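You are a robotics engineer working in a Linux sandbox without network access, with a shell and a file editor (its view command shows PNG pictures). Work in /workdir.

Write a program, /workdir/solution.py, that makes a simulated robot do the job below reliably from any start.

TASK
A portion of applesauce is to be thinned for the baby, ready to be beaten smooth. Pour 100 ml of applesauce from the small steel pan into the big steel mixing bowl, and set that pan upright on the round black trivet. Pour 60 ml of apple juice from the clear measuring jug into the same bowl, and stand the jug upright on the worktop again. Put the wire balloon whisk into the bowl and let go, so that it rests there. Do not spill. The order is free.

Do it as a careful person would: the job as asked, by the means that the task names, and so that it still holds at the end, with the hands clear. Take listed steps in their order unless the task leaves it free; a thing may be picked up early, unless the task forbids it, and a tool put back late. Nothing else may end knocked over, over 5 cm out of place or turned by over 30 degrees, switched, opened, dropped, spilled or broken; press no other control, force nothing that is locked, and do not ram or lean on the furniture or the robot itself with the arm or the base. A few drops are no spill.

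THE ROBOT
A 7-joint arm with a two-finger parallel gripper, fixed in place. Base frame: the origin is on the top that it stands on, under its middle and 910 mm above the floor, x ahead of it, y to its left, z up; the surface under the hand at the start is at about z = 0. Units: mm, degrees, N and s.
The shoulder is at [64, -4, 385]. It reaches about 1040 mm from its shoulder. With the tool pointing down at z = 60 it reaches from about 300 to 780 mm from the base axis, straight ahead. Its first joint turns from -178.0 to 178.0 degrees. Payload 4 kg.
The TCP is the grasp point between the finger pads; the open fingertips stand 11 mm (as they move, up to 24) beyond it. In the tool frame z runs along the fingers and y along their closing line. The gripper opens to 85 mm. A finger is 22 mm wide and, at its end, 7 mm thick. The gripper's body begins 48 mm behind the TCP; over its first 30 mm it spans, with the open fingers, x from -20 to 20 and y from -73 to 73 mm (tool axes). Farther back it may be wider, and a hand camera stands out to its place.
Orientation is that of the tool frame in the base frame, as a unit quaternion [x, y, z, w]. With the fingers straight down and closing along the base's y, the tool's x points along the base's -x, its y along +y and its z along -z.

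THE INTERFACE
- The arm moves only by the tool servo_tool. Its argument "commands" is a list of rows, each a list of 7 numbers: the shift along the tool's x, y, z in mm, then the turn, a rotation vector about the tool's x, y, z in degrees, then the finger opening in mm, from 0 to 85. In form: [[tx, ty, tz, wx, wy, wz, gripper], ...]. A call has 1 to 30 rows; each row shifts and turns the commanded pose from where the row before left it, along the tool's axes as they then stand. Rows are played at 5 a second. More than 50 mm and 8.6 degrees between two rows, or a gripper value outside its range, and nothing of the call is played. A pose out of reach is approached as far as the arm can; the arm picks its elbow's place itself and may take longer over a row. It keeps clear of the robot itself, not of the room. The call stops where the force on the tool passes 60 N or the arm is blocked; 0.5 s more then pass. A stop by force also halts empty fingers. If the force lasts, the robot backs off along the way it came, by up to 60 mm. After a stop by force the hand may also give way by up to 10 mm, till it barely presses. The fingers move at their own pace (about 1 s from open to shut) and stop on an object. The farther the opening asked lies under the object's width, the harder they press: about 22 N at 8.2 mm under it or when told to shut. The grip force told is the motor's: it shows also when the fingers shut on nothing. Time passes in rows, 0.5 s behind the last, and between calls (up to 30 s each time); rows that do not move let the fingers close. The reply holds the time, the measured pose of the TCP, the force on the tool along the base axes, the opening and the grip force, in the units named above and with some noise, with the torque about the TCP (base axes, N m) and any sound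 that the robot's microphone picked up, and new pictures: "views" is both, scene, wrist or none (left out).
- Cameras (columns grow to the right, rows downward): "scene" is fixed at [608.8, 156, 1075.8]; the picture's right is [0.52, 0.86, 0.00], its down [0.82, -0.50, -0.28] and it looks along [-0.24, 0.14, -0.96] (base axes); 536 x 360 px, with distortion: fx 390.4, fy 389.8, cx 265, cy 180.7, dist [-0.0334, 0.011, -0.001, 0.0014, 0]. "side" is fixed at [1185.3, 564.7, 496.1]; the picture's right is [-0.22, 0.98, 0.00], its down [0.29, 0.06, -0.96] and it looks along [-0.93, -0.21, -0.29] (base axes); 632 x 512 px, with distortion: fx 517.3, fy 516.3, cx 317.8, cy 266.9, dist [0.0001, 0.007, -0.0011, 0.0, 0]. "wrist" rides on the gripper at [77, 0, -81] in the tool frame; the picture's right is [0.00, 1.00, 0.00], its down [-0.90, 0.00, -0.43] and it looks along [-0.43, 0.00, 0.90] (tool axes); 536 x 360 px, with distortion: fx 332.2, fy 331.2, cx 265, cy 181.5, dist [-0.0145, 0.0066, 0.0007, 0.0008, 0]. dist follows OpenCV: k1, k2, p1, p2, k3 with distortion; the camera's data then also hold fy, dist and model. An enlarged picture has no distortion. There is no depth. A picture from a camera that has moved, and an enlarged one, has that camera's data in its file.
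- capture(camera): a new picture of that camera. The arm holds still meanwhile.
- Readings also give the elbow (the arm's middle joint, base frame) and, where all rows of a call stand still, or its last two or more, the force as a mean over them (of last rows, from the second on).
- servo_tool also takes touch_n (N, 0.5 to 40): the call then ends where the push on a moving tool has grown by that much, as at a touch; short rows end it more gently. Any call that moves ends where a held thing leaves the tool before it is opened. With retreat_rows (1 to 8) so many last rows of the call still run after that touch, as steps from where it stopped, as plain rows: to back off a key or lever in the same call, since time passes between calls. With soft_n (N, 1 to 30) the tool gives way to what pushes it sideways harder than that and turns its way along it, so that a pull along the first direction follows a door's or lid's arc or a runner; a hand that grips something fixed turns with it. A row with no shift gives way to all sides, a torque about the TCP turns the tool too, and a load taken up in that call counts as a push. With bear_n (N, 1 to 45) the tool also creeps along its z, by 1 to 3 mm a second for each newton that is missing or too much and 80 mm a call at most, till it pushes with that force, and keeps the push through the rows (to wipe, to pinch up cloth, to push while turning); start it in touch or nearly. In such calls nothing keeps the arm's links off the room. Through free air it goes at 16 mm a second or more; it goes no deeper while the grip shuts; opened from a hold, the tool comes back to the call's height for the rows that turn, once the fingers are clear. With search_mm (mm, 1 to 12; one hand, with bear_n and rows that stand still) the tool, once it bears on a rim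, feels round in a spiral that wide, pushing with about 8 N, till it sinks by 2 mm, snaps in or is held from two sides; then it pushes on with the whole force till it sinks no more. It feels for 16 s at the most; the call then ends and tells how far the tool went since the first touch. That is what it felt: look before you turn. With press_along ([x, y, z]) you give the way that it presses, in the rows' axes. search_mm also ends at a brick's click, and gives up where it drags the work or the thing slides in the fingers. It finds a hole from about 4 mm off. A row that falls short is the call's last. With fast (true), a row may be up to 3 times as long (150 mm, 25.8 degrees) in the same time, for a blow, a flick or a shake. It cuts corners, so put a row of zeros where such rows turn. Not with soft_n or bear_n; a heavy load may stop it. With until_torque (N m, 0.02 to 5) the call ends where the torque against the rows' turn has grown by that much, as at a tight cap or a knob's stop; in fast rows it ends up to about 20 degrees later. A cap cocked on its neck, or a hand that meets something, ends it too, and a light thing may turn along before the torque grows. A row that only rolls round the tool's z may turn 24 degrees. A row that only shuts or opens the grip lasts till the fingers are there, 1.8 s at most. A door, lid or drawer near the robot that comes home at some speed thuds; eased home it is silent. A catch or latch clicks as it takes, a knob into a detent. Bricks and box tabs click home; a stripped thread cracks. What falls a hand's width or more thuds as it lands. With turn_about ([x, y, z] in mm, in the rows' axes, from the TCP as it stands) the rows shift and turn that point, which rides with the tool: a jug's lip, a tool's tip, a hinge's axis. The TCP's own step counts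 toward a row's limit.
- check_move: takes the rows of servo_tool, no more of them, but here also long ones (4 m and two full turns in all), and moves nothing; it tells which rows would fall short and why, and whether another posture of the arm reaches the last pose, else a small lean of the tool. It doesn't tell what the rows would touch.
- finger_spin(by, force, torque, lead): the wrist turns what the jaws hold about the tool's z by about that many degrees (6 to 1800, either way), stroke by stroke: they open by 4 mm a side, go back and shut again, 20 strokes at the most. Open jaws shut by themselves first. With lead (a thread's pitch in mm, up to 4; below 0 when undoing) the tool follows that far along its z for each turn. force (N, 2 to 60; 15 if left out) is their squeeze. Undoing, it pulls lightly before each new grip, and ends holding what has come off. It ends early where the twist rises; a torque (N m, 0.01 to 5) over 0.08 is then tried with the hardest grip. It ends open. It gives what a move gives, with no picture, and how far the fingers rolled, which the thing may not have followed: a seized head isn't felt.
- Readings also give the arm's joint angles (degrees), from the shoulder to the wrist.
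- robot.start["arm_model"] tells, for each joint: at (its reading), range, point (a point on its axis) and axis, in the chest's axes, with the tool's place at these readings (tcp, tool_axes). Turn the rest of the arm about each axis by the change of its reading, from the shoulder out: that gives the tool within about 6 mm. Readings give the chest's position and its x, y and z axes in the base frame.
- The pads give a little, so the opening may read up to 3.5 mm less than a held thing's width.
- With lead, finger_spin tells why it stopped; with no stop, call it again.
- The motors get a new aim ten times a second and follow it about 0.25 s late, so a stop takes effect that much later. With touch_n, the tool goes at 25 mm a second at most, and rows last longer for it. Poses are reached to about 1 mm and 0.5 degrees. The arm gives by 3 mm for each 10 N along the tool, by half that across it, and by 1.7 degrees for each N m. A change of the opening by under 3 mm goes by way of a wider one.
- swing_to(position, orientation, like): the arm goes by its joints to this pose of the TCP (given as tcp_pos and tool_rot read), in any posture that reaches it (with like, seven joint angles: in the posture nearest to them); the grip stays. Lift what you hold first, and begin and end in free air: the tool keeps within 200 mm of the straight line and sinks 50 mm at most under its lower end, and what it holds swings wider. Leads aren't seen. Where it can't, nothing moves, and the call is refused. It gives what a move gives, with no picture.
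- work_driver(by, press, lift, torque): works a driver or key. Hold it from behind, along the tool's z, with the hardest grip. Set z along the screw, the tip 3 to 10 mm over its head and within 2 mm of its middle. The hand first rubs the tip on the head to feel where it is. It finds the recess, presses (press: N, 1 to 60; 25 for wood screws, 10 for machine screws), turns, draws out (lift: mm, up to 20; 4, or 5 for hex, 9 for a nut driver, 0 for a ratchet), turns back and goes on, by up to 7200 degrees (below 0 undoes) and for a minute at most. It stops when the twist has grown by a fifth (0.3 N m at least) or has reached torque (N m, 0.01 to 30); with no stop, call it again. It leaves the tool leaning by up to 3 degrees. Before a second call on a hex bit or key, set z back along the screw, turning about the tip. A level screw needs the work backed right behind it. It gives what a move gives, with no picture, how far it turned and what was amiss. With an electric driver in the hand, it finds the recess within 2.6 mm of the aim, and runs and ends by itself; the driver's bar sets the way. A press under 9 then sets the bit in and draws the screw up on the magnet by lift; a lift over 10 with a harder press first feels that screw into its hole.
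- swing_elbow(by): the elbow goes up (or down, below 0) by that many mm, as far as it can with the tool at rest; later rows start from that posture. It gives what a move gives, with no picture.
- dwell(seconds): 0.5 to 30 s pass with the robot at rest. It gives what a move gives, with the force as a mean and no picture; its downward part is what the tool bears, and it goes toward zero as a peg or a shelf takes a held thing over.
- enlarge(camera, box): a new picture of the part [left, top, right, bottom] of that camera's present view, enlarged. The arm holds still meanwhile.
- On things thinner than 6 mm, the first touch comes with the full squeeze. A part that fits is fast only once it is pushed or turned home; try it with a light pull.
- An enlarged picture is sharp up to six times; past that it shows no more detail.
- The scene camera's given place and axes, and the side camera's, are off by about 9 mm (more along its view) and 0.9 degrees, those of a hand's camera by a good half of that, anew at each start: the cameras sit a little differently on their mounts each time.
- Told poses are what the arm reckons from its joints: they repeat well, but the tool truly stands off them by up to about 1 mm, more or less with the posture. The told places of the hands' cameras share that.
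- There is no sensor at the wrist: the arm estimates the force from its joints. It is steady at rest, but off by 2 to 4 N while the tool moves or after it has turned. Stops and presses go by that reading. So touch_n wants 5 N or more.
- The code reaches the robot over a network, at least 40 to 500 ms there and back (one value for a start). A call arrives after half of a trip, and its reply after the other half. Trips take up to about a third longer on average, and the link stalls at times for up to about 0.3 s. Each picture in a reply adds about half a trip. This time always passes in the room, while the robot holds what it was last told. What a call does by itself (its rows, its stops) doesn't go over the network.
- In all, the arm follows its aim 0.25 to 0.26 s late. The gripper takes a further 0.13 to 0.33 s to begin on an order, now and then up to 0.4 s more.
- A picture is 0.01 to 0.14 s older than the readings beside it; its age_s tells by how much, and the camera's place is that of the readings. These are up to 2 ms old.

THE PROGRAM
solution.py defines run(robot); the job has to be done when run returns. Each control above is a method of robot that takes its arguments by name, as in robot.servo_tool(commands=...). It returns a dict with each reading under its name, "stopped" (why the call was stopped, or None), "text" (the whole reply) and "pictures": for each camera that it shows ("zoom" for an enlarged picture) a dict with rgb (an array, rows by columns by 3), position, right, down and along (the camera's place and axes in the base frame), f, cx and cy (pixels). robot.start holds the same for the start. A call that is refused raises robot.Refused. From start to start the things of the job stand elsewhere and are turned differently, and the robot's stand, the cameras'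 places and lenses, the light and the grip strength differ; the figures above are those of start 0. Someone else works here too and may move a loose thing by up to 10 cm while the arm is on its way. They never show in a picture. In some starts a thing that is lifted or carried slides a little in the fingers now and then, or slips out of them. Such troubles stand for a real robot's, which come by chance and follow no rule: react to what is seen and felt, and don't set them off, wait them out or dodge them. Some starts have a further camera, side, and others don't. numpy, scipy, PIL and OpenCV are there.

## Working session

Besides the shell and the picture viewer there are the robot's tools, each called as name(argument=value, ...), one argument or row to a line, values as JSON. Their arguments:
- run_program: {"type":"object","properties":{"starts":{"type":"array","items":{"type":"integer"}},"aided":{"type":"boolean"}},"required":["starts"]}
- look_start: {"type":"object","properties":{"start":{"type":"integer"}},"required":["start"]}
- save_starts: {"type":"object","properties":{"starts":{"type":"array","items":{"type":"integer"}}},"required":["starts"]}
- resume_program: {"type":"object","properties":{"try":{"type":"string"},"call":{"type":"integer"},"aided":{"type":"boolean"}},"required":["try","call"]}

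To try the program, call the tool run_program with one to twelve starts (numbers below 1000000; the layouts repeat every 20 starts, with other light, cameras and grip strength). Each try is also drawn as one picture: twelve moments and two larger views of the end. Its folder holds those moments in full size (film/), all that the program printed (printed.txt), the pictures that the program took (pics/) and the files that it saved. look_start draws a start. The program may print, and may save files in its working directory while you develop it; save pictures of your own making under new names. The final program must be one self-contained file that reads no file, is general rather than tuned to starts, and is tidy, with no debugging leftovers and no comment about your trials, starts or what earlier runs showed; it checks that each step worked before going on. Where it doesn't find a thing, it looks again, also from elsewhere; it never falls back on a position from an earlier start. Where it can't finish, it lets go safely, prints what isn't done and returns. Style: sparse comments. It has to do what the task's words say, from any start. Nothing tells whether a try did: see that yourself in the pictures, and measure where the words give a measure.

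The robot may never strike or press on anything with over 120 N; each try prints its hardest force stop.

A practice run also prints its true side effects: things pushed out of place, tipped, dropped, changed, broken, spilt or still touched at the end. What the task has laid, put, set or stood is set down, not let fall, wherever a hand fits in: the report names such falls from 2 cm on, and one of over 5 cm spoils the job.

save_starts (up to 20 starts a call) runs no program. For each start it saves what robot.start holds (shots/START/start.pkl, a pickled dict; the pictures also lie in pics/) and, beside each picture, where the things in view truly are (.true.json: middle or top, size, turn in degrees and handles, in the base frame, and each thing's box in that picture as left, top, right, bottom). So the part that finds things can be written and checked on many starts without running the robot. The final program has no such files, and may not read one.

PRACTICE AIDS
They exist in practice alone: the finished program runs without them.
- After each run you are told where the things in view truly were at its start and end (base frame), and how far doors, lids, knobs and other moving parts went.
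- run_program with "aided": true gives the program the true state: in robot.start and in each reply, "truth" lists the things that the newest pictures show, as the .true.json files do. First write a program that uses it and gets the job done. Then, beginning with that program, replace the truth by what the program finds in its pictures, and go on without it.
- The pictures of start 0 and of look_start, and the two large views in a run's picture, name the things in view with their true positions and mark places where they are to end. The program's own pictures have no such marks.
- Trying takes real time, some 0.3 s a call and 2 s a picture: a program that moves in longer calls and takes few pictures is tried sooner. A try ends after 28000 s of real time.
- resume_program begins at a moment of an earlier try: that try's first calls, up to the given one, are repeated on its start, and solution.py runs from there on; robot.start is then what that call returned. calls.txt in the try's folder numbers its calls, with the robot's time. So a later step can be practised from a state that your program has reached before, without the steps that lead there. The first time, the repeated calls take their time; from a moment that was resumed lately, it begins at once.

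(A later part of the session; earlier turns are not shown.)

```bash
cd /workdir; cat src/e_sight.py src/z_dev.py
```

```text
# ---------------------------------------------------------------- looking

class Sight:
    """Keeps track of where the things are."""
    SWEEP = (45, 0, 80, -40)

    def __init__(self, robot, arm):
        self.robot, self.arm = robot, arm
        self.mounts = {"wrist": np.eye(4), "scene": np.eye(4)}
        self.camera = inv(arm.tool) @ View(robot.start["pictures"]["wrist"]).told
        self.places = {}
        self.scene_calibrated = False

    def posts(self, *but):
        rows = [(*apply(T, (x, 0, top)), radius, low) for thing, T in self.places.items() if thing not in but
                for x, radius, low, top in thing.posts]
        return np.array(rows + [np.zeros(5)])

    def wrist_view(self, pic):
        view, half = View(pic, self.mounts["wrist"]), self.arm.gap / 2
        tip = np.interp(half, (0, 20, 42.5), (26, 24, 13))
        for side in (1, -1):
            for wide, ys, zs in ((12, (half - 1, half + 12), (tip, tip - 40)), (15, (half, half + 32), (tip - 40, -45))):
                view.hide(apply(self.arm.tool, [(x, side * y, z) for x in (-wide, wide) for y in ys for z in zs]))
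        return view

    def look(self):
        return self.wrist_view(self.arm.play([self.arm.pose], views="wrist")["pictures"]["wrist"])

    def overview(self):
        return View(self.robot.capture(camera="scene")["pictures"]["scene"], self.mounts["scene"])

    def closer(self, view, points):
        uv = view.project(points)
        box = np.r_[(uv.min(0) - 12).clip(0, view.size - 40), (uv.max(0) + 12).clip(40, view.size)]
        return self.wrist_view(self.robot.enlarge(camera="wrist", box=box.tolist())["pictures"]["zoom"])

    def aim(self, point, elevation, distance, side=0, roll=None):
        """Point the hand's camera at a place, as nearly in the wanted way as the arm allows."""
        arm, routes, dislike = self.arm, [], []
        rolls = range(-150, 151, 50) if roll is None else (roll, roll - 30, roll + 30)
        for steeper, aside, spin in product((0, 12, -12, 24, -24), (0, -25, 25), rolls):
            camera = (shift(*point) @ turn(Z, heading(point - arm.base) + side + aside)
                      @ turn(Y, 90 + elevation + steeper) @ turn(Z, -90 - spin) @ shift(z=-distance))
            tool = raised(camera @ inv(self.camera), 240)
            routes.append([arm.upright(tool), tool])
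            dislike.append(abs(steeper) / 8 + abs(aside) / 60 + abs(spin_between(arm.tool, tool)) / 300)
        best = routes[arm.choose(routes, self.posts(), dislike)]
        arm.swing(arm.follow([best], self.posts())[1][0])
        if arm.opening < 85:
            arm.fingers(85)

    def in_overview(self, thing, view):
        found = locate(thing, view, self.arm.base + (350, 250, 0), 650)
        return [T for T, fit in found if fit > 0.7 * thing.sure and T[0, 3] > 0
                and 200 < np.linalg.norm(T[:3, 3] - self.arm.base) < 1000]

    def guesses(self, thing):
        if thing in self.places:
            yield self.places[thing], 0
        for k, bearing in enumerate(self.SWEEP):
            side = (20, -20)[k % 2]
            yield from ((T, side) for T in self.in_overview(thing, self.overview()))
            spot = self.arm.base + 580 * toward(bearing)
            self.aim(spot, 75, 600)
            yield from ((T, side) for T, fit in locate(thing, self.look(), spot, 450, 2) if fit > 0.7 * thing.sure)

    def look_at(self, thing, middle, side):
        """The whisk may lie under the bowl's rim, so it is seen from the far side, with the bowl blanked out."""
        if thing is not Whisk:
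            self.aim(middle, thing.elevation, 420, side)
            return self.look()
        bowl = self.places[Bowl]
        self.aim(middle, 74, 350, side + heading(bowl[:3, 3] - middle) - heading(middle - self.arm.base))
        view = self.look()
        view.hide(apply(bowl, ring(Bowl.radius + 8, Bowl.height)))
        return view

    def find(self, thing):
        """Look at a thing from close by, searching for it if it is not where it was last seen."""
        for T, side in self.guesses(thing):
            for _ in range(3):
                middle = apply(T, thing.middle)
                try:
                    view = self.look_at(thing, middle, side)
                except Trouble:
                    break
                T, fit = (locate(thing, view, T[:3, 3] * (1, 1, 0), 150) or [(T, 0)])[0]
                centred = np.linalg.norm(apply(T, thing.middle) - middle) < 45
                if centred and fit > thing.sure:
                    self.places[thing] = T
                    return view
                if centred or fit < 0.7 * thing.sure:
                    break
        raise Lost(f"the {thing.name} was not found")

    def recheck(self, thing):
        T = thing.recheck(self.look(), self.places[thing])
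        if T is None:
            raise Trouble(f"the {thing.name} is no longer where it was")
        self.places[thing] = T
        return T

    def survey(self):
        view = View(self.robot.start["pictures"]["scene"])
        for thing in (Bowl, Trivet, Pan, Jug, Whisk):
            for T in self.in_overview(thing, view)[:1]:
                self.places[thing] = T

    def fit_fingers(self, views):
        """Shift the hand's camera so that the dark, open fingers appear where they should."""
        brightest = np.log(np.max([view.smooth.mean(2) for view in views], 0) + 10)
        shifts = np.stack(np.meshgrid(*[np.arange(-18, 18.1, 1.5)] * 3), -1).reshape(-1, 1, 3)
        view = views[0]
        view.correct(np.eye(4))
        outside, inside = (sample(brightest, view.project(apply(view.told @ inv(self.camera), np.concatenate(finger_outline(grow)))
                                                          - shifts @ view.axes.T)) for grow in (1.5, -1.5))
        self.mounts["wrist"] = shift(*shifts[(outside - inside).clip(-0.7, 0.7).mean(1).argmax(), 0])

    def calibrate_wrist(self):
        """Fit the hand camera's mount to the fingers and to the trivet as seen from three sides."""
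        self.fit_fingers([View(self.robot.start["pictures"]["wrist"])])
        views = [self.find(Trivet)]
        tools, trivet = [self.arm.tool], self.places[Trivet]
        beside = trivet[:3, 3] + 130 * toward(heading(trivet[:3, 3] - self.arm.base) - 90)
        for way in ((trivet[:3, 3], 78, 320, 0, 0), (beside, 72, 520, 0, 110)):
            self.aim(*way)
            views.append(self.look())
            tools.append(self.arm.tool)
        self.fit_fingers(views)
        self.camera[:3, 3] = np.mean([(inv(tool) @ view.told)[:3, 3] for tool, view in zip(tools, views)], 0)
        fingers = [[apply(view.told @ inv(self.camera), c) for c in finger_outline()] for view in views]
        for view in views:
            view.visible[5:-5, 5:-5] = 1

        def model(x):
            for view in views:
                view.correct(nudge(x))
            return [(view, Trivet.curves(view, shift(*x[6:]) @ trivet)) for view in views] + list(zip(views, fingers))

        x, _ = align(model, [6, 6, 6, 0.6, 0.6, 0.6, 10, 10], (12, 8, 5, 3, 2, 2), np.r_[self.mounts["wrist"][:3, 3], np.zeros(5)])
        parts = model(x)
        if min(support([part]) for part in parts[:3]) < 0.7 or support(parts[3:]) < 0.5:
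            raise Trouble("the hand's camera could not be calibrated")
        self.mounts["wrist"], self.places[Trivet] = nudge(x), shift(*x[6:]) @ trivet

    def calibrate_scene(self):
        """Fit the scene camera's mount to the things just seen from close by."""
        view, things = self.overview(), [thing for thing in (Bowl, Trivet, Pan) if thing in self.places]
        offsets = [self.places[thing][:3, 3] - T[:3, 3] for thing in things
                   for T, fit in locate(thing, view, self.places[thing][:3, 3], 60, 1) if fit > thing.sure]

        def model(x):
            view.correct(nudge(x))
            return [(view, thing.curves(view, self.places[thing])) for thing in things]

        starts = [np.r_[offset @ view.axes, 0, 0, 0] for offset in offsets + [np.zeros(3)]]
        x, _ = max((align(model, [20, 20, 20, 0.5, 0.5, 1], (4, 3, 2), start) for start in starts), key=lambda fit: fit[1])
        self.mounts["scene"], self.scene_calibrated = nudge(x), True

    def watch(self, thing):
        """Check on a round thing with both cameras while the hand is full; gives how far it has moved, or None."""
        views, old = [self.look(), self.overview()], self.places[thing]

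        def evidence(T):
            return sum(support([(view, thing.curves(view, T))], 0.8) ** 2 for view in views) ** 0.5

        others = [refine(thing, views, T, (4, 3, 2))[0] for view in views for T, _ in locate(thing, view, old[:3, 3], 140, 2)]
        best = max(others + [old], key=evidence)
        if evidence(best) > max(0.42, evidence(old) + 0.12):
            self.places[thing] = best
            return apart(best, old)[0]
        return 0.0 if evidence(old) > 0.3 else None

    def fit_held(self, curves, spread, views, tries):
        """Fit the held thing's pose in the fingers; curves(view, T, extra) are its edges at pose T."""
        tool, pose = self.arm.tool, self.arm.pose

        def placed(x):
            return tool @ nudge(x) @ inv(tool) @ pose

        def model(x, views=views):
            return [(view, curves(view, placed(x), x[6:])) for view in views]

        starts = [np.r_[slide, 0, sag, 0, np.zeros(len(spread) - 6)] for slide, sag in tries]
        best = None
        for start in starts:
            x, _ = align(lambda x: model(x, views[:1]), spread, (14, 8, 5), start)
            x, fit = align(model, spread, (5, 3, 2, 2), x)
            best = max(best or (x, fit), (x, fit), key=lambda item: item[1])
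            if fit > 0.75:
                break
        if best[1] < 0.45:
            raise Trouble(f"the {self.arm.held.name} is not seen to sit well in the fingers")
        self.arm.grip = inv(placed(best[0])) @ tool
        return best[0][6:]

    def slips(self):
        down = -self.arm.tool[2, :3]
        return [(mm * down, sag) for mm in (0, 6, 12) for sag in (0, -6, 6, -13, -20)]

    def held_pan(self):
        self.fit_held(lambda view, T, _: Pan.curves(view, T), [4, 1, 4, 2, 6, 3], [self.look()], self.slips())

    def held_jug(self, volume, measure=False):
        """Fit the jug's pose in the fingers from its rim and the juice's edge; gives the juice's volume."""
        hollow, pose = Jug.hollow, self.arm.pose
        level = hollow.level(pose[2, :3], volume)
        wall = hollow.shore(pose[2, :3], level)[0]
        centre = (wall.min(0) + wall.max(0)) / 2
        centre += (level - pose[2, :3] @ centre) * pose[2, :3]
        rim = ring(Jug.radius, Jug.height, count=144)[28:-27]

        def curves(view, T, extra):
            shore = hollow.shore(T[2, :3], T[2, :3] @ centre + extra[0])
            return [apply(T, c) for c in (rim, *shore[:1 + measure])]

        views = [self.look()]
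        if measure:
            views.append(self.closer(views[0], apply(pose, wall)))
        rise, = self.fit_held(curves, [3, 1, 3, 2, 6, 2, 5 if measure else 0.5], views, self.slips())
        up = self.arm.pose[2, :3]
        return hollow.volume(up, up @ centre + rise)

    def heap(self):
        """The area in square mm that the sauce covers in the bowl."""
        bowl = self.places[Bowl]
        view = self.closer(self.look(), apply(bowl, ring(85, 20)))
        top = sample(view.smooth, view.project(level_grid(bowl[:3, 3], 180, 0.5, 12)))
        orange = (top[..., 0] - top[..., 2]).clip(0)
        labels, count = ndimage.label(ndimage.binary_opening(orange > max(25, 0.7 * np.percentile(orange, 99)), iterations=3))
        if not count:
            return 0.0
        cells = np.argwhere(labels == np.bincount(labels[labels > 0]).argmax())
        return 0.25 * cv2.contourArea(cv2.convexHull(cells.astype(np.int32)))




# ================================================================ development only
import sys, pickle, time, traceback
np.set_printoptions(precision=1, suppress=True, linewidth=220)
_NAMES = {Bowl: 'steel mixing bowl', Pan: 'milk pan', Jug: 'measuring jug', Whisk: 'whisk', Trivet: 'trivet'}
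_KNOWN = ('time', 'tcp_pos', 'tool_rot', 'ft_force', 'mean force', 'torque', 'finger_gap', 'grip_force', 'joint angles', 'elbow', 'chest position', 'chest axes', "joints allow a turn about the tool's z of")


class Spy:
    def __init__(s, robot):
        s.robot, s.start, s.Refused = robot, robot.start, robot.Refused
        s.log = [('start', robot.start)]
        s.n, s.t, s.truth, s.job = 0, 0, {}, None
        s.note(robot.start)

    def note(s, r):
        s.t = r.get('time', s.t)
        for t in r.get('truth', []):
            if 'top' in t:
                t = dict(t, centre=t['top'][:2] + [9])
            old = s.truth.get(t['name'])
            held = s.job and s.job.arm.held and _NAMES[s.job.arm.held] == t['name']
            c = lambda t: np.array(t.get('centre', t.get('top')), float)
            if old and not held and np.linalg.norm(c(t) - c(old)) > 2.5:
                print(f"    !! #{s.n} t{s.t:.0f} {t['name']} moved {c(old)} {old.get('yaw')} -> {c(t)} {t.get('yaw')} tilt {t.get('tilt')}")
            s.truth[t['name']] = dict(t, at=s.n)

    def __getattr__(s, name):
        def call(**k):
            r = getattr(s.robot, name)(**k)
            s.n += 1
            s.note(r)
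            who = '>'.join(f.name for f in traceback.extract_stack() if f.name not in ('call', 'wrapped', 'play', 'run', 'attempt', '<module>', 'main', '<lambda>') and 'run_' not in f.name)
            a = s.job.arm if s.job else None
            s.log.append((who, dict(r, n=s.n, call=name, args=k, grip=a and a.grip.copy(), held=a and a.held and a.held.name,
                                    mounts=s.job and dict(s.job.sight.mounts), places=s.job and {t.name: T for t, T in s.job.places.items()})))
            extra = [l for l in r['text'].split('\n') if l.split(':')[0] not in _KNOWN and 'pics/' not in l and l.strip()]
            if r.get('stopped') or name != 'swing_elbow' and any('heard' in l or 'reach' in l for l in extra):
                print(f"    #{s.n} t{s.t:.0f} {who[-40:]}: {r.get('stopped')} {[l[:110] for l in extra if 'stopped' not in l]} F{r.get('ft_force')}")
            return r
        return call

    def error(s, thing, T):
        t = s.truth.get(_NAMES[thing])
        if not t:
            return ''
        c = np.array(t.get('centre', t.get('top')), float)
        mid = {Pan: (75.5, -4, 49), Jug: (15, 0, 73), Bowl: (0, 0, 63), Trivet: (0, 0, 9), Whisk: (0, 0, 27)}[thing]
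        return (f"err {apply(T, mid) - c} yaw {0 if thing.round else wrap(heading(T[:, 0]) - t['yaw']):.1f} tilt {tilt_of(T):.1f}/{t.get('tilt')}"
                + (f" (old {s.n - t['at']})" if t['at'] != s.n else ''))


def trace(spy, owner, name, tell):
    plain = getattr(owner, name)

    def wrapped(*a, **k):
        t0 = time.process_time()
        out = plain(*a, **k)
        print(f"  #{spy.n} t{spy.t:.0f} cpu{time.process_time() - t0:.1f} {name} {tell(out, *a, **k)} q{spy.job.arm.q.round().astype(int)}", flush=True)
        return out
    setattr(owner, name, wrapped)


def make_job(spy):
    return Job(spy)


def run(robot):
    real, sys.stdout = sys.stdout, open('out.txt', 'w')
    spy = Spy(robot)
    try:
        job = spy.job = make_job(spy)
        S, A = job.sight, job.arm
        trace(spy, S, 'find', lambda o, th, *a, **k: f"{th.name} {spy.error(th, S.places[th])}")
        trace(spy, S, 'recheck', lambda o, th: f"{th.name} {spy.error(th, S.places[th])}")
        trace(spy, S, 'watch', lambda o, th: f"{th.name} {o} {spy.error(th, S.places[th])}")
        trace(spy, S, 'fit_held', lambda o, *a, **k: f"{o} {spy.error(A.held, A.pose)} gap {A.gap}")
        trace(spy, S, 'calibrate_scene', lambda o: f"{S.mounts['scene'][:3, 3]}")
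        trace(spy, S, 'heap', lambda o, *a: f"{o}")
        trace(spy, job, 'take', lambda o, th, g: f"{th.name} pitch {np.degrees(np.arcsin(-g.tool[2, 2])):.0f} {spy.error(th, A.pose)} gap {A.gap} F {spy.log[-1][1].get('grip_force')}")
        trace(spy, job, 'let_go', lambda o, *a: '')
        trace(spy, job, 'bring_to_bowl', lambda o, *a: f"{o}")
        job.run()
    except Exception:
        traceback.print_exc(file=sys.stdout)
    print('end', spy.n, spy.t)
    sys.stdout.close()
    sys.stdout = real
    pickle.dump(spy.log, open('log.pkl', 'wb'))
    print(''.join(l for l in open('out.txt') if not l.startswith('  '))[-900:])
```

```bash
cd /workdir; cat src/f_job.py
```

```text
# ---------------------------------------------------------------- the job

def tipping(vessel, tilt):
    """The vessel tipped toward its spout, with the lip at the origin."""
    return turn(np.cross(Z, unit(vessel.lip * (1, 1, 0))), tilt) @ shift(*-vessel.lip)


def kept_at(vessel, tilt):
    """What the vessel holds, level with its lip, at that tilt."""
    up = tipping(vessel, tilt)[2, :3]
    brink = unit(vessel.lip * (1, 1, 0)) * (vessel.hollow.radius + vessel.hollow.slope * vessel.height) + vessel.height * Z
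    return vessel.hollow.volume(up, up @ brink)


def tilt_keeping(vessel, volume):
    return brentq(lambda tilt: kept_at(vessel, tilt) - max(volume, 1), 0, 90)


class Job:
    CARRY_HEIGHT = 170
    JUICE_REST = 56

    def __init__(self, robot):
        self.robot = robot
        self.arm = Arm(robot)
        self.sight = Sight(robot, self.arm)
        self.places = self.sight.places
        self.taken_from, self.release_opening = None, 85
        self.sauce_in_bowl, self.sauce_tilt = 0.0, None
        self.juice_before, self.juice_left = None, None

    def approach(self, tool):
        ready = tool @ shift(z=-90)
        return [self.arm.upright(tool), raised(ready, 200), ready, tool]

    def take(self, thing, grip):
        arm = self.arm
        if not self.sight.scene_calibrated:
            self.sight.calibrate_scene()
        route = self.approach(self.places[thing] @ grip.tool)
        arm.swing(arm.posture(route[0][None])[0])
        arm.travel(route[1:-1], 35, 8)
        T = self.sight.recheck(thing)
        arm.opening = grip.opening
        arm.move(T @ grip.tool @ shift(z=-55), speed=8)
        T = self.sight.recheck(thing)
        if arm.move(T @ grip.tool, speed=10, touch_n=15)["stopped"]:
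            raise Trouble(f"the fingers met something on their way to the {thing.name}")
        arm.fingers(0)
        if not grip.gaps[0] < arm.gap < grip.gaps[1]:
            arm.fingers(grip.opening)
            raise Trouble(f"the fingers missed the {thing.name}")
        arm.held, arm.grip = thing, inv(T) @ arm.tool
        self.taken_from, self.release_opening = T, grip.opening

    def lift(self):
        self.arm.move(shift(z=30) @ self.arm.pose, speed=8)
        self.check_hold()
        self.arm.move(raised(self.taken_from, self.CARRY_HEIGHT), speed=22, rate=3)

    def check_hold(self):
        if self.arm.held is Pan:
            self.sight.held_pan()
        elif self.arm.held is Jug:
            self.sight.held_jug(self.juice_left)

    def carry(self, *route):
        self.arm.carry(route, self.sight.posts(self.arm.held))

    def set_down(self, T):
        self.arm.move(shift(z=14) @ T, speed=15, rate=3)
        self.arm.move(shift(z=-2) @ T, speed=4, touch_n=10)
        if self.arm.pose[2, 3] > T[2, 3] + 6:
            self.arm.move(shift(z=-2) @ T, speed=4, touch_n=8)
        self.let_go()

    def let_go(self):
        arm = self.arm
        self.places[arm.held] = arm.pose
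        arm.held, arm.grip = None, np.eye(4)
        arm.fingers(self.release_opening)
        self.withdraw()

    def withdraw(self):
        arm = self.arm
        if arm.tool[2, 3] < 235:
            back = arm.tool @ shift(z=-70)
            arm.play(arm.path(arm.tool, back, 15, 8) + arm.path(back, raised(back, 200), 40, 8))
            arm.move(arm.upright(arm.tool))

    def over_bowl(self, vessel, yaw, tilt):
        """The vessel's pose for pouring; the lip comes down as the foot swings clear of the bowl's rim."""
        x, y, _ = self.places[Bowl][:3, 3]
        ahead = vessel.lip_ahead * unit(vessel.lip * (1, 1, 0))
        return standing(x, y, yaw, np.interp(tilt, *vessel.lip_heights)) @ shift(*ahead) @ tipping(vessel, tilt)

    def tilting(self, vessel, yaw, first, last, rate):
        return [self.over_bowl(vessel, yaw, t) for t in np.linspace(first, last, int(abs(last - first) / rate) + 2)[1:]]

    def bring_to_bowl(self, vessel, most):
        """Carry the vessel upright over the bowl, from a side that lets it tip that far; gives its yaw."""
        yaws = np.arange(-180, 180, 10)
        routes = [[raised(self.over_bowl(vessel, yaw, 0), self.CARRY_HEIGHT)]
                  + [self.over_bowl(vessel, yaw, tilt) for tilt in (0, most / 2, most)] for yaw in yaws]
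        cost = self.arm.follow(routes, self.sight.posts(vessel))[0]
        cost = cost + 0.2 * (np.roll(cost, 1) + np.roll(cost, -1)).clip(0, 30)
        if cost.min() >= Arm.BLOCKED:
            raise Trouble(f"the arm cannot tip the {vessel.name} over the bowl")
        self.carry(routes[cost.argmin()][0])
        return yaws[cost.argmin()]

    def arrive(self, target, bring):
        """Bring the held thing over a target until the target is seen to be still there."""
        for _ in range(4):
            result = bring()
            moved = self.sight.watch(target)
            if moved is None:
                self.carry(raised(self.taken_from, self.CARRY_HEIGHT))
                if self.sight.watch(target) == 0:
                    return bring()
            elif moved < 6:
                return result
        raise Trouble(f"the {target.name} is not seen where it should be")

    # ---- applesauce

    def room_for(self, thing, T):
        x, radius, low, _ = np.transpose(thing.posts)
        side, above = gap_to_posts(apply(T, np.c_[x, 0 * x, low]), self.sight.posts(thing))
        return np.maximum(side - radius[:, None], above).min()

    def swivel(self, angle):
        """The pan's poses as it turns where it stands, edged outward if its handle has to pass the robot's stand."""
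        T = self.places[Pan]
        out = T[:3, 3] - self.arm.base
        turned = np.array([T @ turn(Z, angle * k) for k in np.linspace(0, 1, 12)])
        ends = np.linalg.norm(apply(turned, [222 * X])[:, 0] - self.arm.base, axis=1)
        push = max(0, 255 - ends.min()) * (ends.min() < ends[0] - 1)
        return np.r_[[T], shift(*push * unit(out)) @ turned]

    def turn_pan(self, angle):
        """Turn the pan on the worktop by that angle, or by as much of it as one grip allows."""
        options = [(grip, self.swivel(angle * share)) for share in (1, 0.75, 0.5) for grip in PAN_PINCH]
        routes = [self.approach(way[0] @ grip.tool) + list(way[2::2] @ grip.tool) for grip, way in options]
        grip, way = options[self.arm.choose(routes, self.sight.posts(Pan), np.repeat((0, 20, 22), 2))]
        self.take(Pan, grip)
        way = [self.arm.pose, *way[1:]]
        shares = np.linspace(0, 1, int(apart(way[1], way[2])[1] / 3.5) + 2)[1:]
        self.arm.play([T for a, b in zip(way, way[1:]) for T in between(a, b, spin_between(a, b), shares)])
        self.let_go()

    def take_pan(self):
        for _ in range(4):
            self.sight.find(Pan)
            least = min(10, self.room_for(Pan, self.places[Pan]) - 1)
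            bearing = heading(self.places[Bowl][:3, 3] - self.arm.base)
            options, routes = [], []
            for angle in range(-270, 271, 15):
                way = self.swivel(angle)
                if all(self.room_for(Pan, T) > least for T in way):
                    for yaw in (bearing - 75, bearing - 95):
                        onward = [raised(T, self.CARRY_HEIGHT) for T in (way[-1], self.over_bowl(Pan, yaw, 0))]
                        onward += [self.over_bowl(Pan, yaw, tilt) for tilt in (34, 68)]
                        routes.append(self.approach(way[-1] @ PAN_GRIP.tool) + [T @ PAN_GRIP.tool for T in onward])
                        options.append((angle, way))
            dislike = [14 * (angle != 0) + abs(angle) / 25 + apart(way[0], way[-1])[0] / 3 for angle, way in options]
            angle = options[self.arm.choose(routes, self.sight.posts(Pan), dislike)][0]
            if angle == 0:
                self.take(Pan, PAN_GRIP)
                return self.lift()
            self.turn_pan(angle)
        raise Trouble("the pan's handle stays out of reach")

    def sauce_bout(self, yaw, tilt):
        arm = self.arm
        arm.move(self.over_bowl(Pan, yaw, 0), speed=20, rate=3)
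        arm.play(self.tilting(Pan, yaw, 0, 30, 5))
        self.check_hold()
        arm.move(self.over_bowl(Pan, yaw, 30), speed=20, rate=3)
        arm.play(self.tilting(Pan, yaw, 30, tilt, 2))
        arm.play([arm.pose] * 20 + self.tilting(Pan, yaw, tilt, 30, 5))
        arm.play(self.tilting(Pan, yaw, 30, 0, 5))

    def measure_sauce(self, yaw):
        self.arm.move(self.over_bowl(Pan, yaw, 0) @ shift(-60, 75, 10), speed=20, rate=3)
        area = self.sight.heap()
        return 100 * (area / 7850) ** 1.25

    def pour_sauce(self):
        for _ in range(7):
            yaw = self.arrive(Bowl, lambda: self.bring_to_bowl(Pan, 68))
            missing = SAUCE_ML - self.sauce_in_bowl
            self.sauce_tilt = 52 if self.sauce_tilt is None else self.sauce_tilt + min(missing / 6.5, 6)
            self.sauce_bout(yaw, self.sauce_tilt)
            self.sauce_in_bowl = self.measure_sauce(yaw)
            print(f"applesauce in the bowl: {self.sauce_in_bowl:.0f} ml")
            if self.sauce_in_bowl > SAUCE_ML - 4:
                return
        raise Trouble("too little applesauce came out")

    def bring_to_trivet(self):
        x, y, _ = self.places[Trivet][:3, 3]
        poses = [standing(x, y, yaw, Trivet.height) for yaw in range(-180, 180, 8)]
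        routes = [[raised(T, self.CARRY_HEIGHT), T] for T in poses]
        jug = self.places.get(Jug, np.eye(4))[:2, 3]
        dislike = [max(0, 400 - np.linalg.norm(apply(T, 220 * X)[:2] - jug)) / 20 for T in poses]
        best = self.arm.choose(routes, self.sight.posts(Pan, Trivet), dislike)
        self.carry(routes[best][0])
        return poses[best]

    def applesauce(self):
        self.sight.find(Bowl)
        self.take_pan()
        if self.sauce_in_bowl <= SAUCE_ML - 4:
            self.pour_sauce()
        self.arm.move(raised(self.arm.pose, self.CARRY_HEIGHT), speed=20)
        T = self.arrive(Trivet, self.bring_to_trivet)
        self.arm.move(shift(z=40) @ T, speed=22)
        self.check_hold()
        self.set_down(T)
        if Pan.recheck(self.sight.look(), T) is None:
            raise Trouble("the pan is not seen standing on the trivet")

    # ---- apple juice

    def jug_spots(self):
        """Free places for the jug, among the job's other things and so on the same stretch of worktop."""
        hull = cv2.convexHull(np.float32([T[:2, 3] for T in self.places.values()]))
        jug, bowl = self.places[Jug][:3, 3], self.places[Bowl][:3, 3]
        spots = level_grid(jug, 20, 15).reshape(-1, 3)
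        spots = spots[[cv2.pointPolygonTest(hull, (float(x), float(y)), True) > 0 for x, y, _ in spots]]
        room = gap_to_posts(spots, self.sight.posts(Jug))[0].min(1) - Jug.radius
        cost = (np.linalg.norm(spots - bowl, axis=1) + 0.4 * np.linalg.norm(spots - jug, axis=1) + 3 * (45 - room).clip(0)
                + (np.linalg.norm(spots - self.arm.base, axis=1) - 680).clip(0))
        return [spots[k] for k in np.argsort(cost) if room[k] > 15][:1] + [jug]

    def turn_jug(self, spot, wanted):
        """Pinch the jug by its rim and move it, just clear of the worktop, so that its handle comes within reach."""
        T, posts = self.places[Jug], self.sight.posts(Jug)
        now = heading(T[:, 0])
        reach = self.arm.follow([self.approach(T @ grip.tool) for grip in JUG_PINCH], posts)[0]
        short = wrap(wanted - now)
        angles = [full - np.copysign(less, full) for full in (short, short - np.copysign(360, short))
                  for less in (0, 20, 40, 60, 90, 120) if less <= abs(full) + 20 and abs(full) - less < 170]
        options = []
        for angle in angles:
            way = between(T, standing(*spot[:2], now + angle), angle, np.linspace(0, 1, 11))
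            if min(self.room_for(Jug, step) for step in way) >= min(8, self.room_for(Jug, T) - 1):
                options += [(grip, angle, way) for grip, cost in zip(JUG_PINCH, reach) if cost < Arm.BLOCKED]
        if not options:
            return False
        cost, _ = self.arm.follow([self.approach(T @ grip.tool) + list(way[2::2] @ grip.tool) for grip, _, way in options], posts)
        cost += [(wrap(now + angle - wanted) / 25) ** 2 + 5 * (1 + grip.tool[2, 2]) for grip, angle, _ in options]
        if cost.min() >= Arm.BLOCKED:
            return False
        grip, angle, way = options[cost.argmin()]
        self.take(Jug, grip)
        self.arm.move(shift(z=14) @ self.arm.pose, speed=5)
        self.arm.move(shift(z=14) @ way[-1], speed=14, rate=5, spin=angle)
        self.set_down(way[-1])
        return True

    def take_jug(self):
        for attempt in range(5):
            view = self.sight.find(Jug)
            T = self.places[Jug]
            if self.juice_left is None:
                self.juice_left = juice_standing(view, T)
            tool = T @ JUG_GRIP.tool
            cost, _ = self.arm.follow([self.approach(tool) + [shift(z=40) @ tool]], self.sight.posts(Jug))
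            if cost[0] < 8 + 8 * attempt:
                self.take(Jug, JUG_GRIP)
                self.arm.move(shift(z=30) @ self.arm.pose, speed=8)
                return self.check_hold()
            if not any(self.turn_jug(spot, heading(self.arm.base - spot)) for spot in self.jug_spots()):
                break
        raise Trouble("the jug's handle stays out of reach")

    def hoisted(self, T):
        """The jug at carrying height, drawn in as far as the arm needs to get it there."""
        wrist = apply(T @ self.arm.grip, -310 * Z) * (1, 1, 0) - self.arm.base
        return shift(*-unit(wrist) * max(0, np.linalg.norm(wrist) - 665)) @ raised(T, self.CARRY_HEIGHT)

    def pour_juice(self):
        arm, rest = self.arm, self.JUICE_REST
        yaw = self.arrive(Bowl, lambda: self.bring_to_bowl(Jug, 84))
        arm.move(self.over_bowl(Jug, yaw, 0), speed=20, rate=3)
        arm.play(self.tilting(Jug, yaw, 0, rest - 15, 4))
        self.check_hold()
        arm.play(arm.path(arm.pose, self.over_bowl(Jug, yaw, rest), 10, 2, grip=arm.grip) + [self.over_bowl(Jug, yaw, rest)] * 6)
        self.juice_left = self.sight.held_jug(self.juice_left, measure=True)
        self.juice_before = self.juice_before or self.juice_left
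        goal, lead = self.juice_before - JUICE_ML, -1.5
        for _ in range(10):
            missing = self.juice_left - goal
            if missing < 2.5:
                break
            tilt = tilt_keeping(Jug, self.juice_left - (0.6 * missing if missing > 20 else missing)) + lead
            arm.move(self.over_bowl(Jug, yaw, rest), speed=10, rate=2)
            arm.play(self.tilting(Jug, yaw, rest, tilt - 6, 2) + self.tilting(Jug, yaw, tilt - 6, tilt, 0.8))
            arm.play([arm.pose] * 15 + self.tilting(Jug, yaw, tilt, rest + 3, 3) + self.tilting(Jug, yaw, rest + 3, rest, 1.2))
            arm.play([arm.pose] * 5)
            before, self.juice_left = self.juice_left, self.sight.held_jug(kept_at(Jug, tilt - lead), measure=True)
            print(f"apple juice in the bowl: {self.juice_before - self.juice_left:.0f} ml")
            lead = tilt - tilt_keeping(Jug, self.juice_left) + 0.3 * (before - self.juice_left < 1.5)
        arm.play(self.tilting(Jug, yaw, rest, 0, 4))
        if self.juice_left - goal > 6:
            raise Trouble("too little apple juice came out")

    def apple_juice(self):
        self.sight.find(Bowl)
        self.take_jug()
        self.arm.move(self.hoisted(self.taken_from), speed=22, rate=3)
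        self.pour_juice()
        self.check_hold()
        poses = [standing(*spot[:2], yaw) for spot in self.jug_spots() for yaw in range(-180, 180, 12)]
        routes = [[self.hoisted(T), shift(z=40) @ T, T] for T in poses]
        best = self.arm.choose(routes, self.sight.posts(Jug), 30 * (np.arange(len(poses)) // 30))
        self.carry(*routes[best][:2])
        self.check_hold()
        self.set_down(poses[best])
        self.sight.find(Jug)

    # ---- whisk

    def in_bowl(self, yaw):
        """The whisk leaning in the bowl, with its handle on the rim."""
        x, y, _ = self.places[Bowl][:3, 3]
        return standing(x, y, yaw) @ shift(-54, 0, 95) @ turn(Y, 39) @ shift(z=-20)

    def bring_whisk(self):
        poses = [self.in_bowl(yaw) for yaw in range(-180, 180, 15)]
        routes = [[shift(z=130) @ T, T] for T in poses]
        best = self.arm.choose(routes, self.sight.posts(Whisk, Bowl))
        self.carry(routes[best][0])
        return poses[best]

    def whisk(self):
        self.sight.find(Bowl)
        self.sight.find(Whisk)
        T = self.places[Whisk]
        options = [(grip, self.in_bowl(heading(T[:, 0]) + angle)) for grip in WHISK_GRIPS for angle in (-90, -45, 0, 45, 90)]
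        routes = [self.approach(T @ grip.tool) + [raised(T, self.CARRY_HEIGHT) @ grip.tool, shift(z=130) @ goal @ grip.tool]
                  for grip, goal in options]
        dislike = [grip.tool[2, 3] / 4 - grip.tool[0, 3] / 40 + 5 * abs(grip.tool[1, 2]) for grip, _ in options]
        self.take(Whisk, options[self.arm.choose(routes, self.sight.posts(Whisk), dislike)][0])
        self.lift()
        self.set_down(self.arrive(Bowl, self.bring_whisk))

    # ---- the whole

    def recover(self):
        """Put back whatever is held and clear the hand."""
        arm = self.arm
        if not arm.held:
            return self.withdraw()
        if arm.pose[2, 3] < 45:
            return self.set_down(standing(*arm.pose[:2, 3], heading(arm.pose[:, 0])))
        level = standing(*arm.pose[:2, 3], spin_between(np.eye(4), arm.pose), max(arm.pose[2, 3], self.CARRY_HEIGHT))
        arm.move(level, speed=20, rate=4)
        self.carry(self.hoisted(self.taken_from), shift(z=40) @ self.taken_from)
        self.set_down(self.taken_from)

    def attempt(self, step, tries=5):
        for _ in range(tries):
            try:
                step()
                return True
            except (Trouble, self.robot.Refused) as trouble:
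                print(f"{step.__name__}: {trouble}")
                self.recover()
                if isinstance(trouble, Lost):
                    break
        return False

    def run(self):
        self.sight.survey()
        if not self.attempt(self.sight.calibrate_wrist):
            return print("Not done: anything")
        for step in (self.applesauce, self.apple_juice, self.whisk):
            if not self.attempt(step):
                print(f"Not done: {step.__name__}")


def juice_standing(view, T):
    """The volume of juice in the standing jug, from the height of its edge."""
    def fit(z):
        return support([(view, [apply(T, Jug.hollow.shore(Z, z)[0])])])

    heights = np.arange(13, 80, 0.5)
    return Jug.hollow.volume(Z, heights[ndimage.gaussian_filter1d([fit(z) for z in heights], 3).argmax()])


def run(robot):
    Job(robot).run()
```

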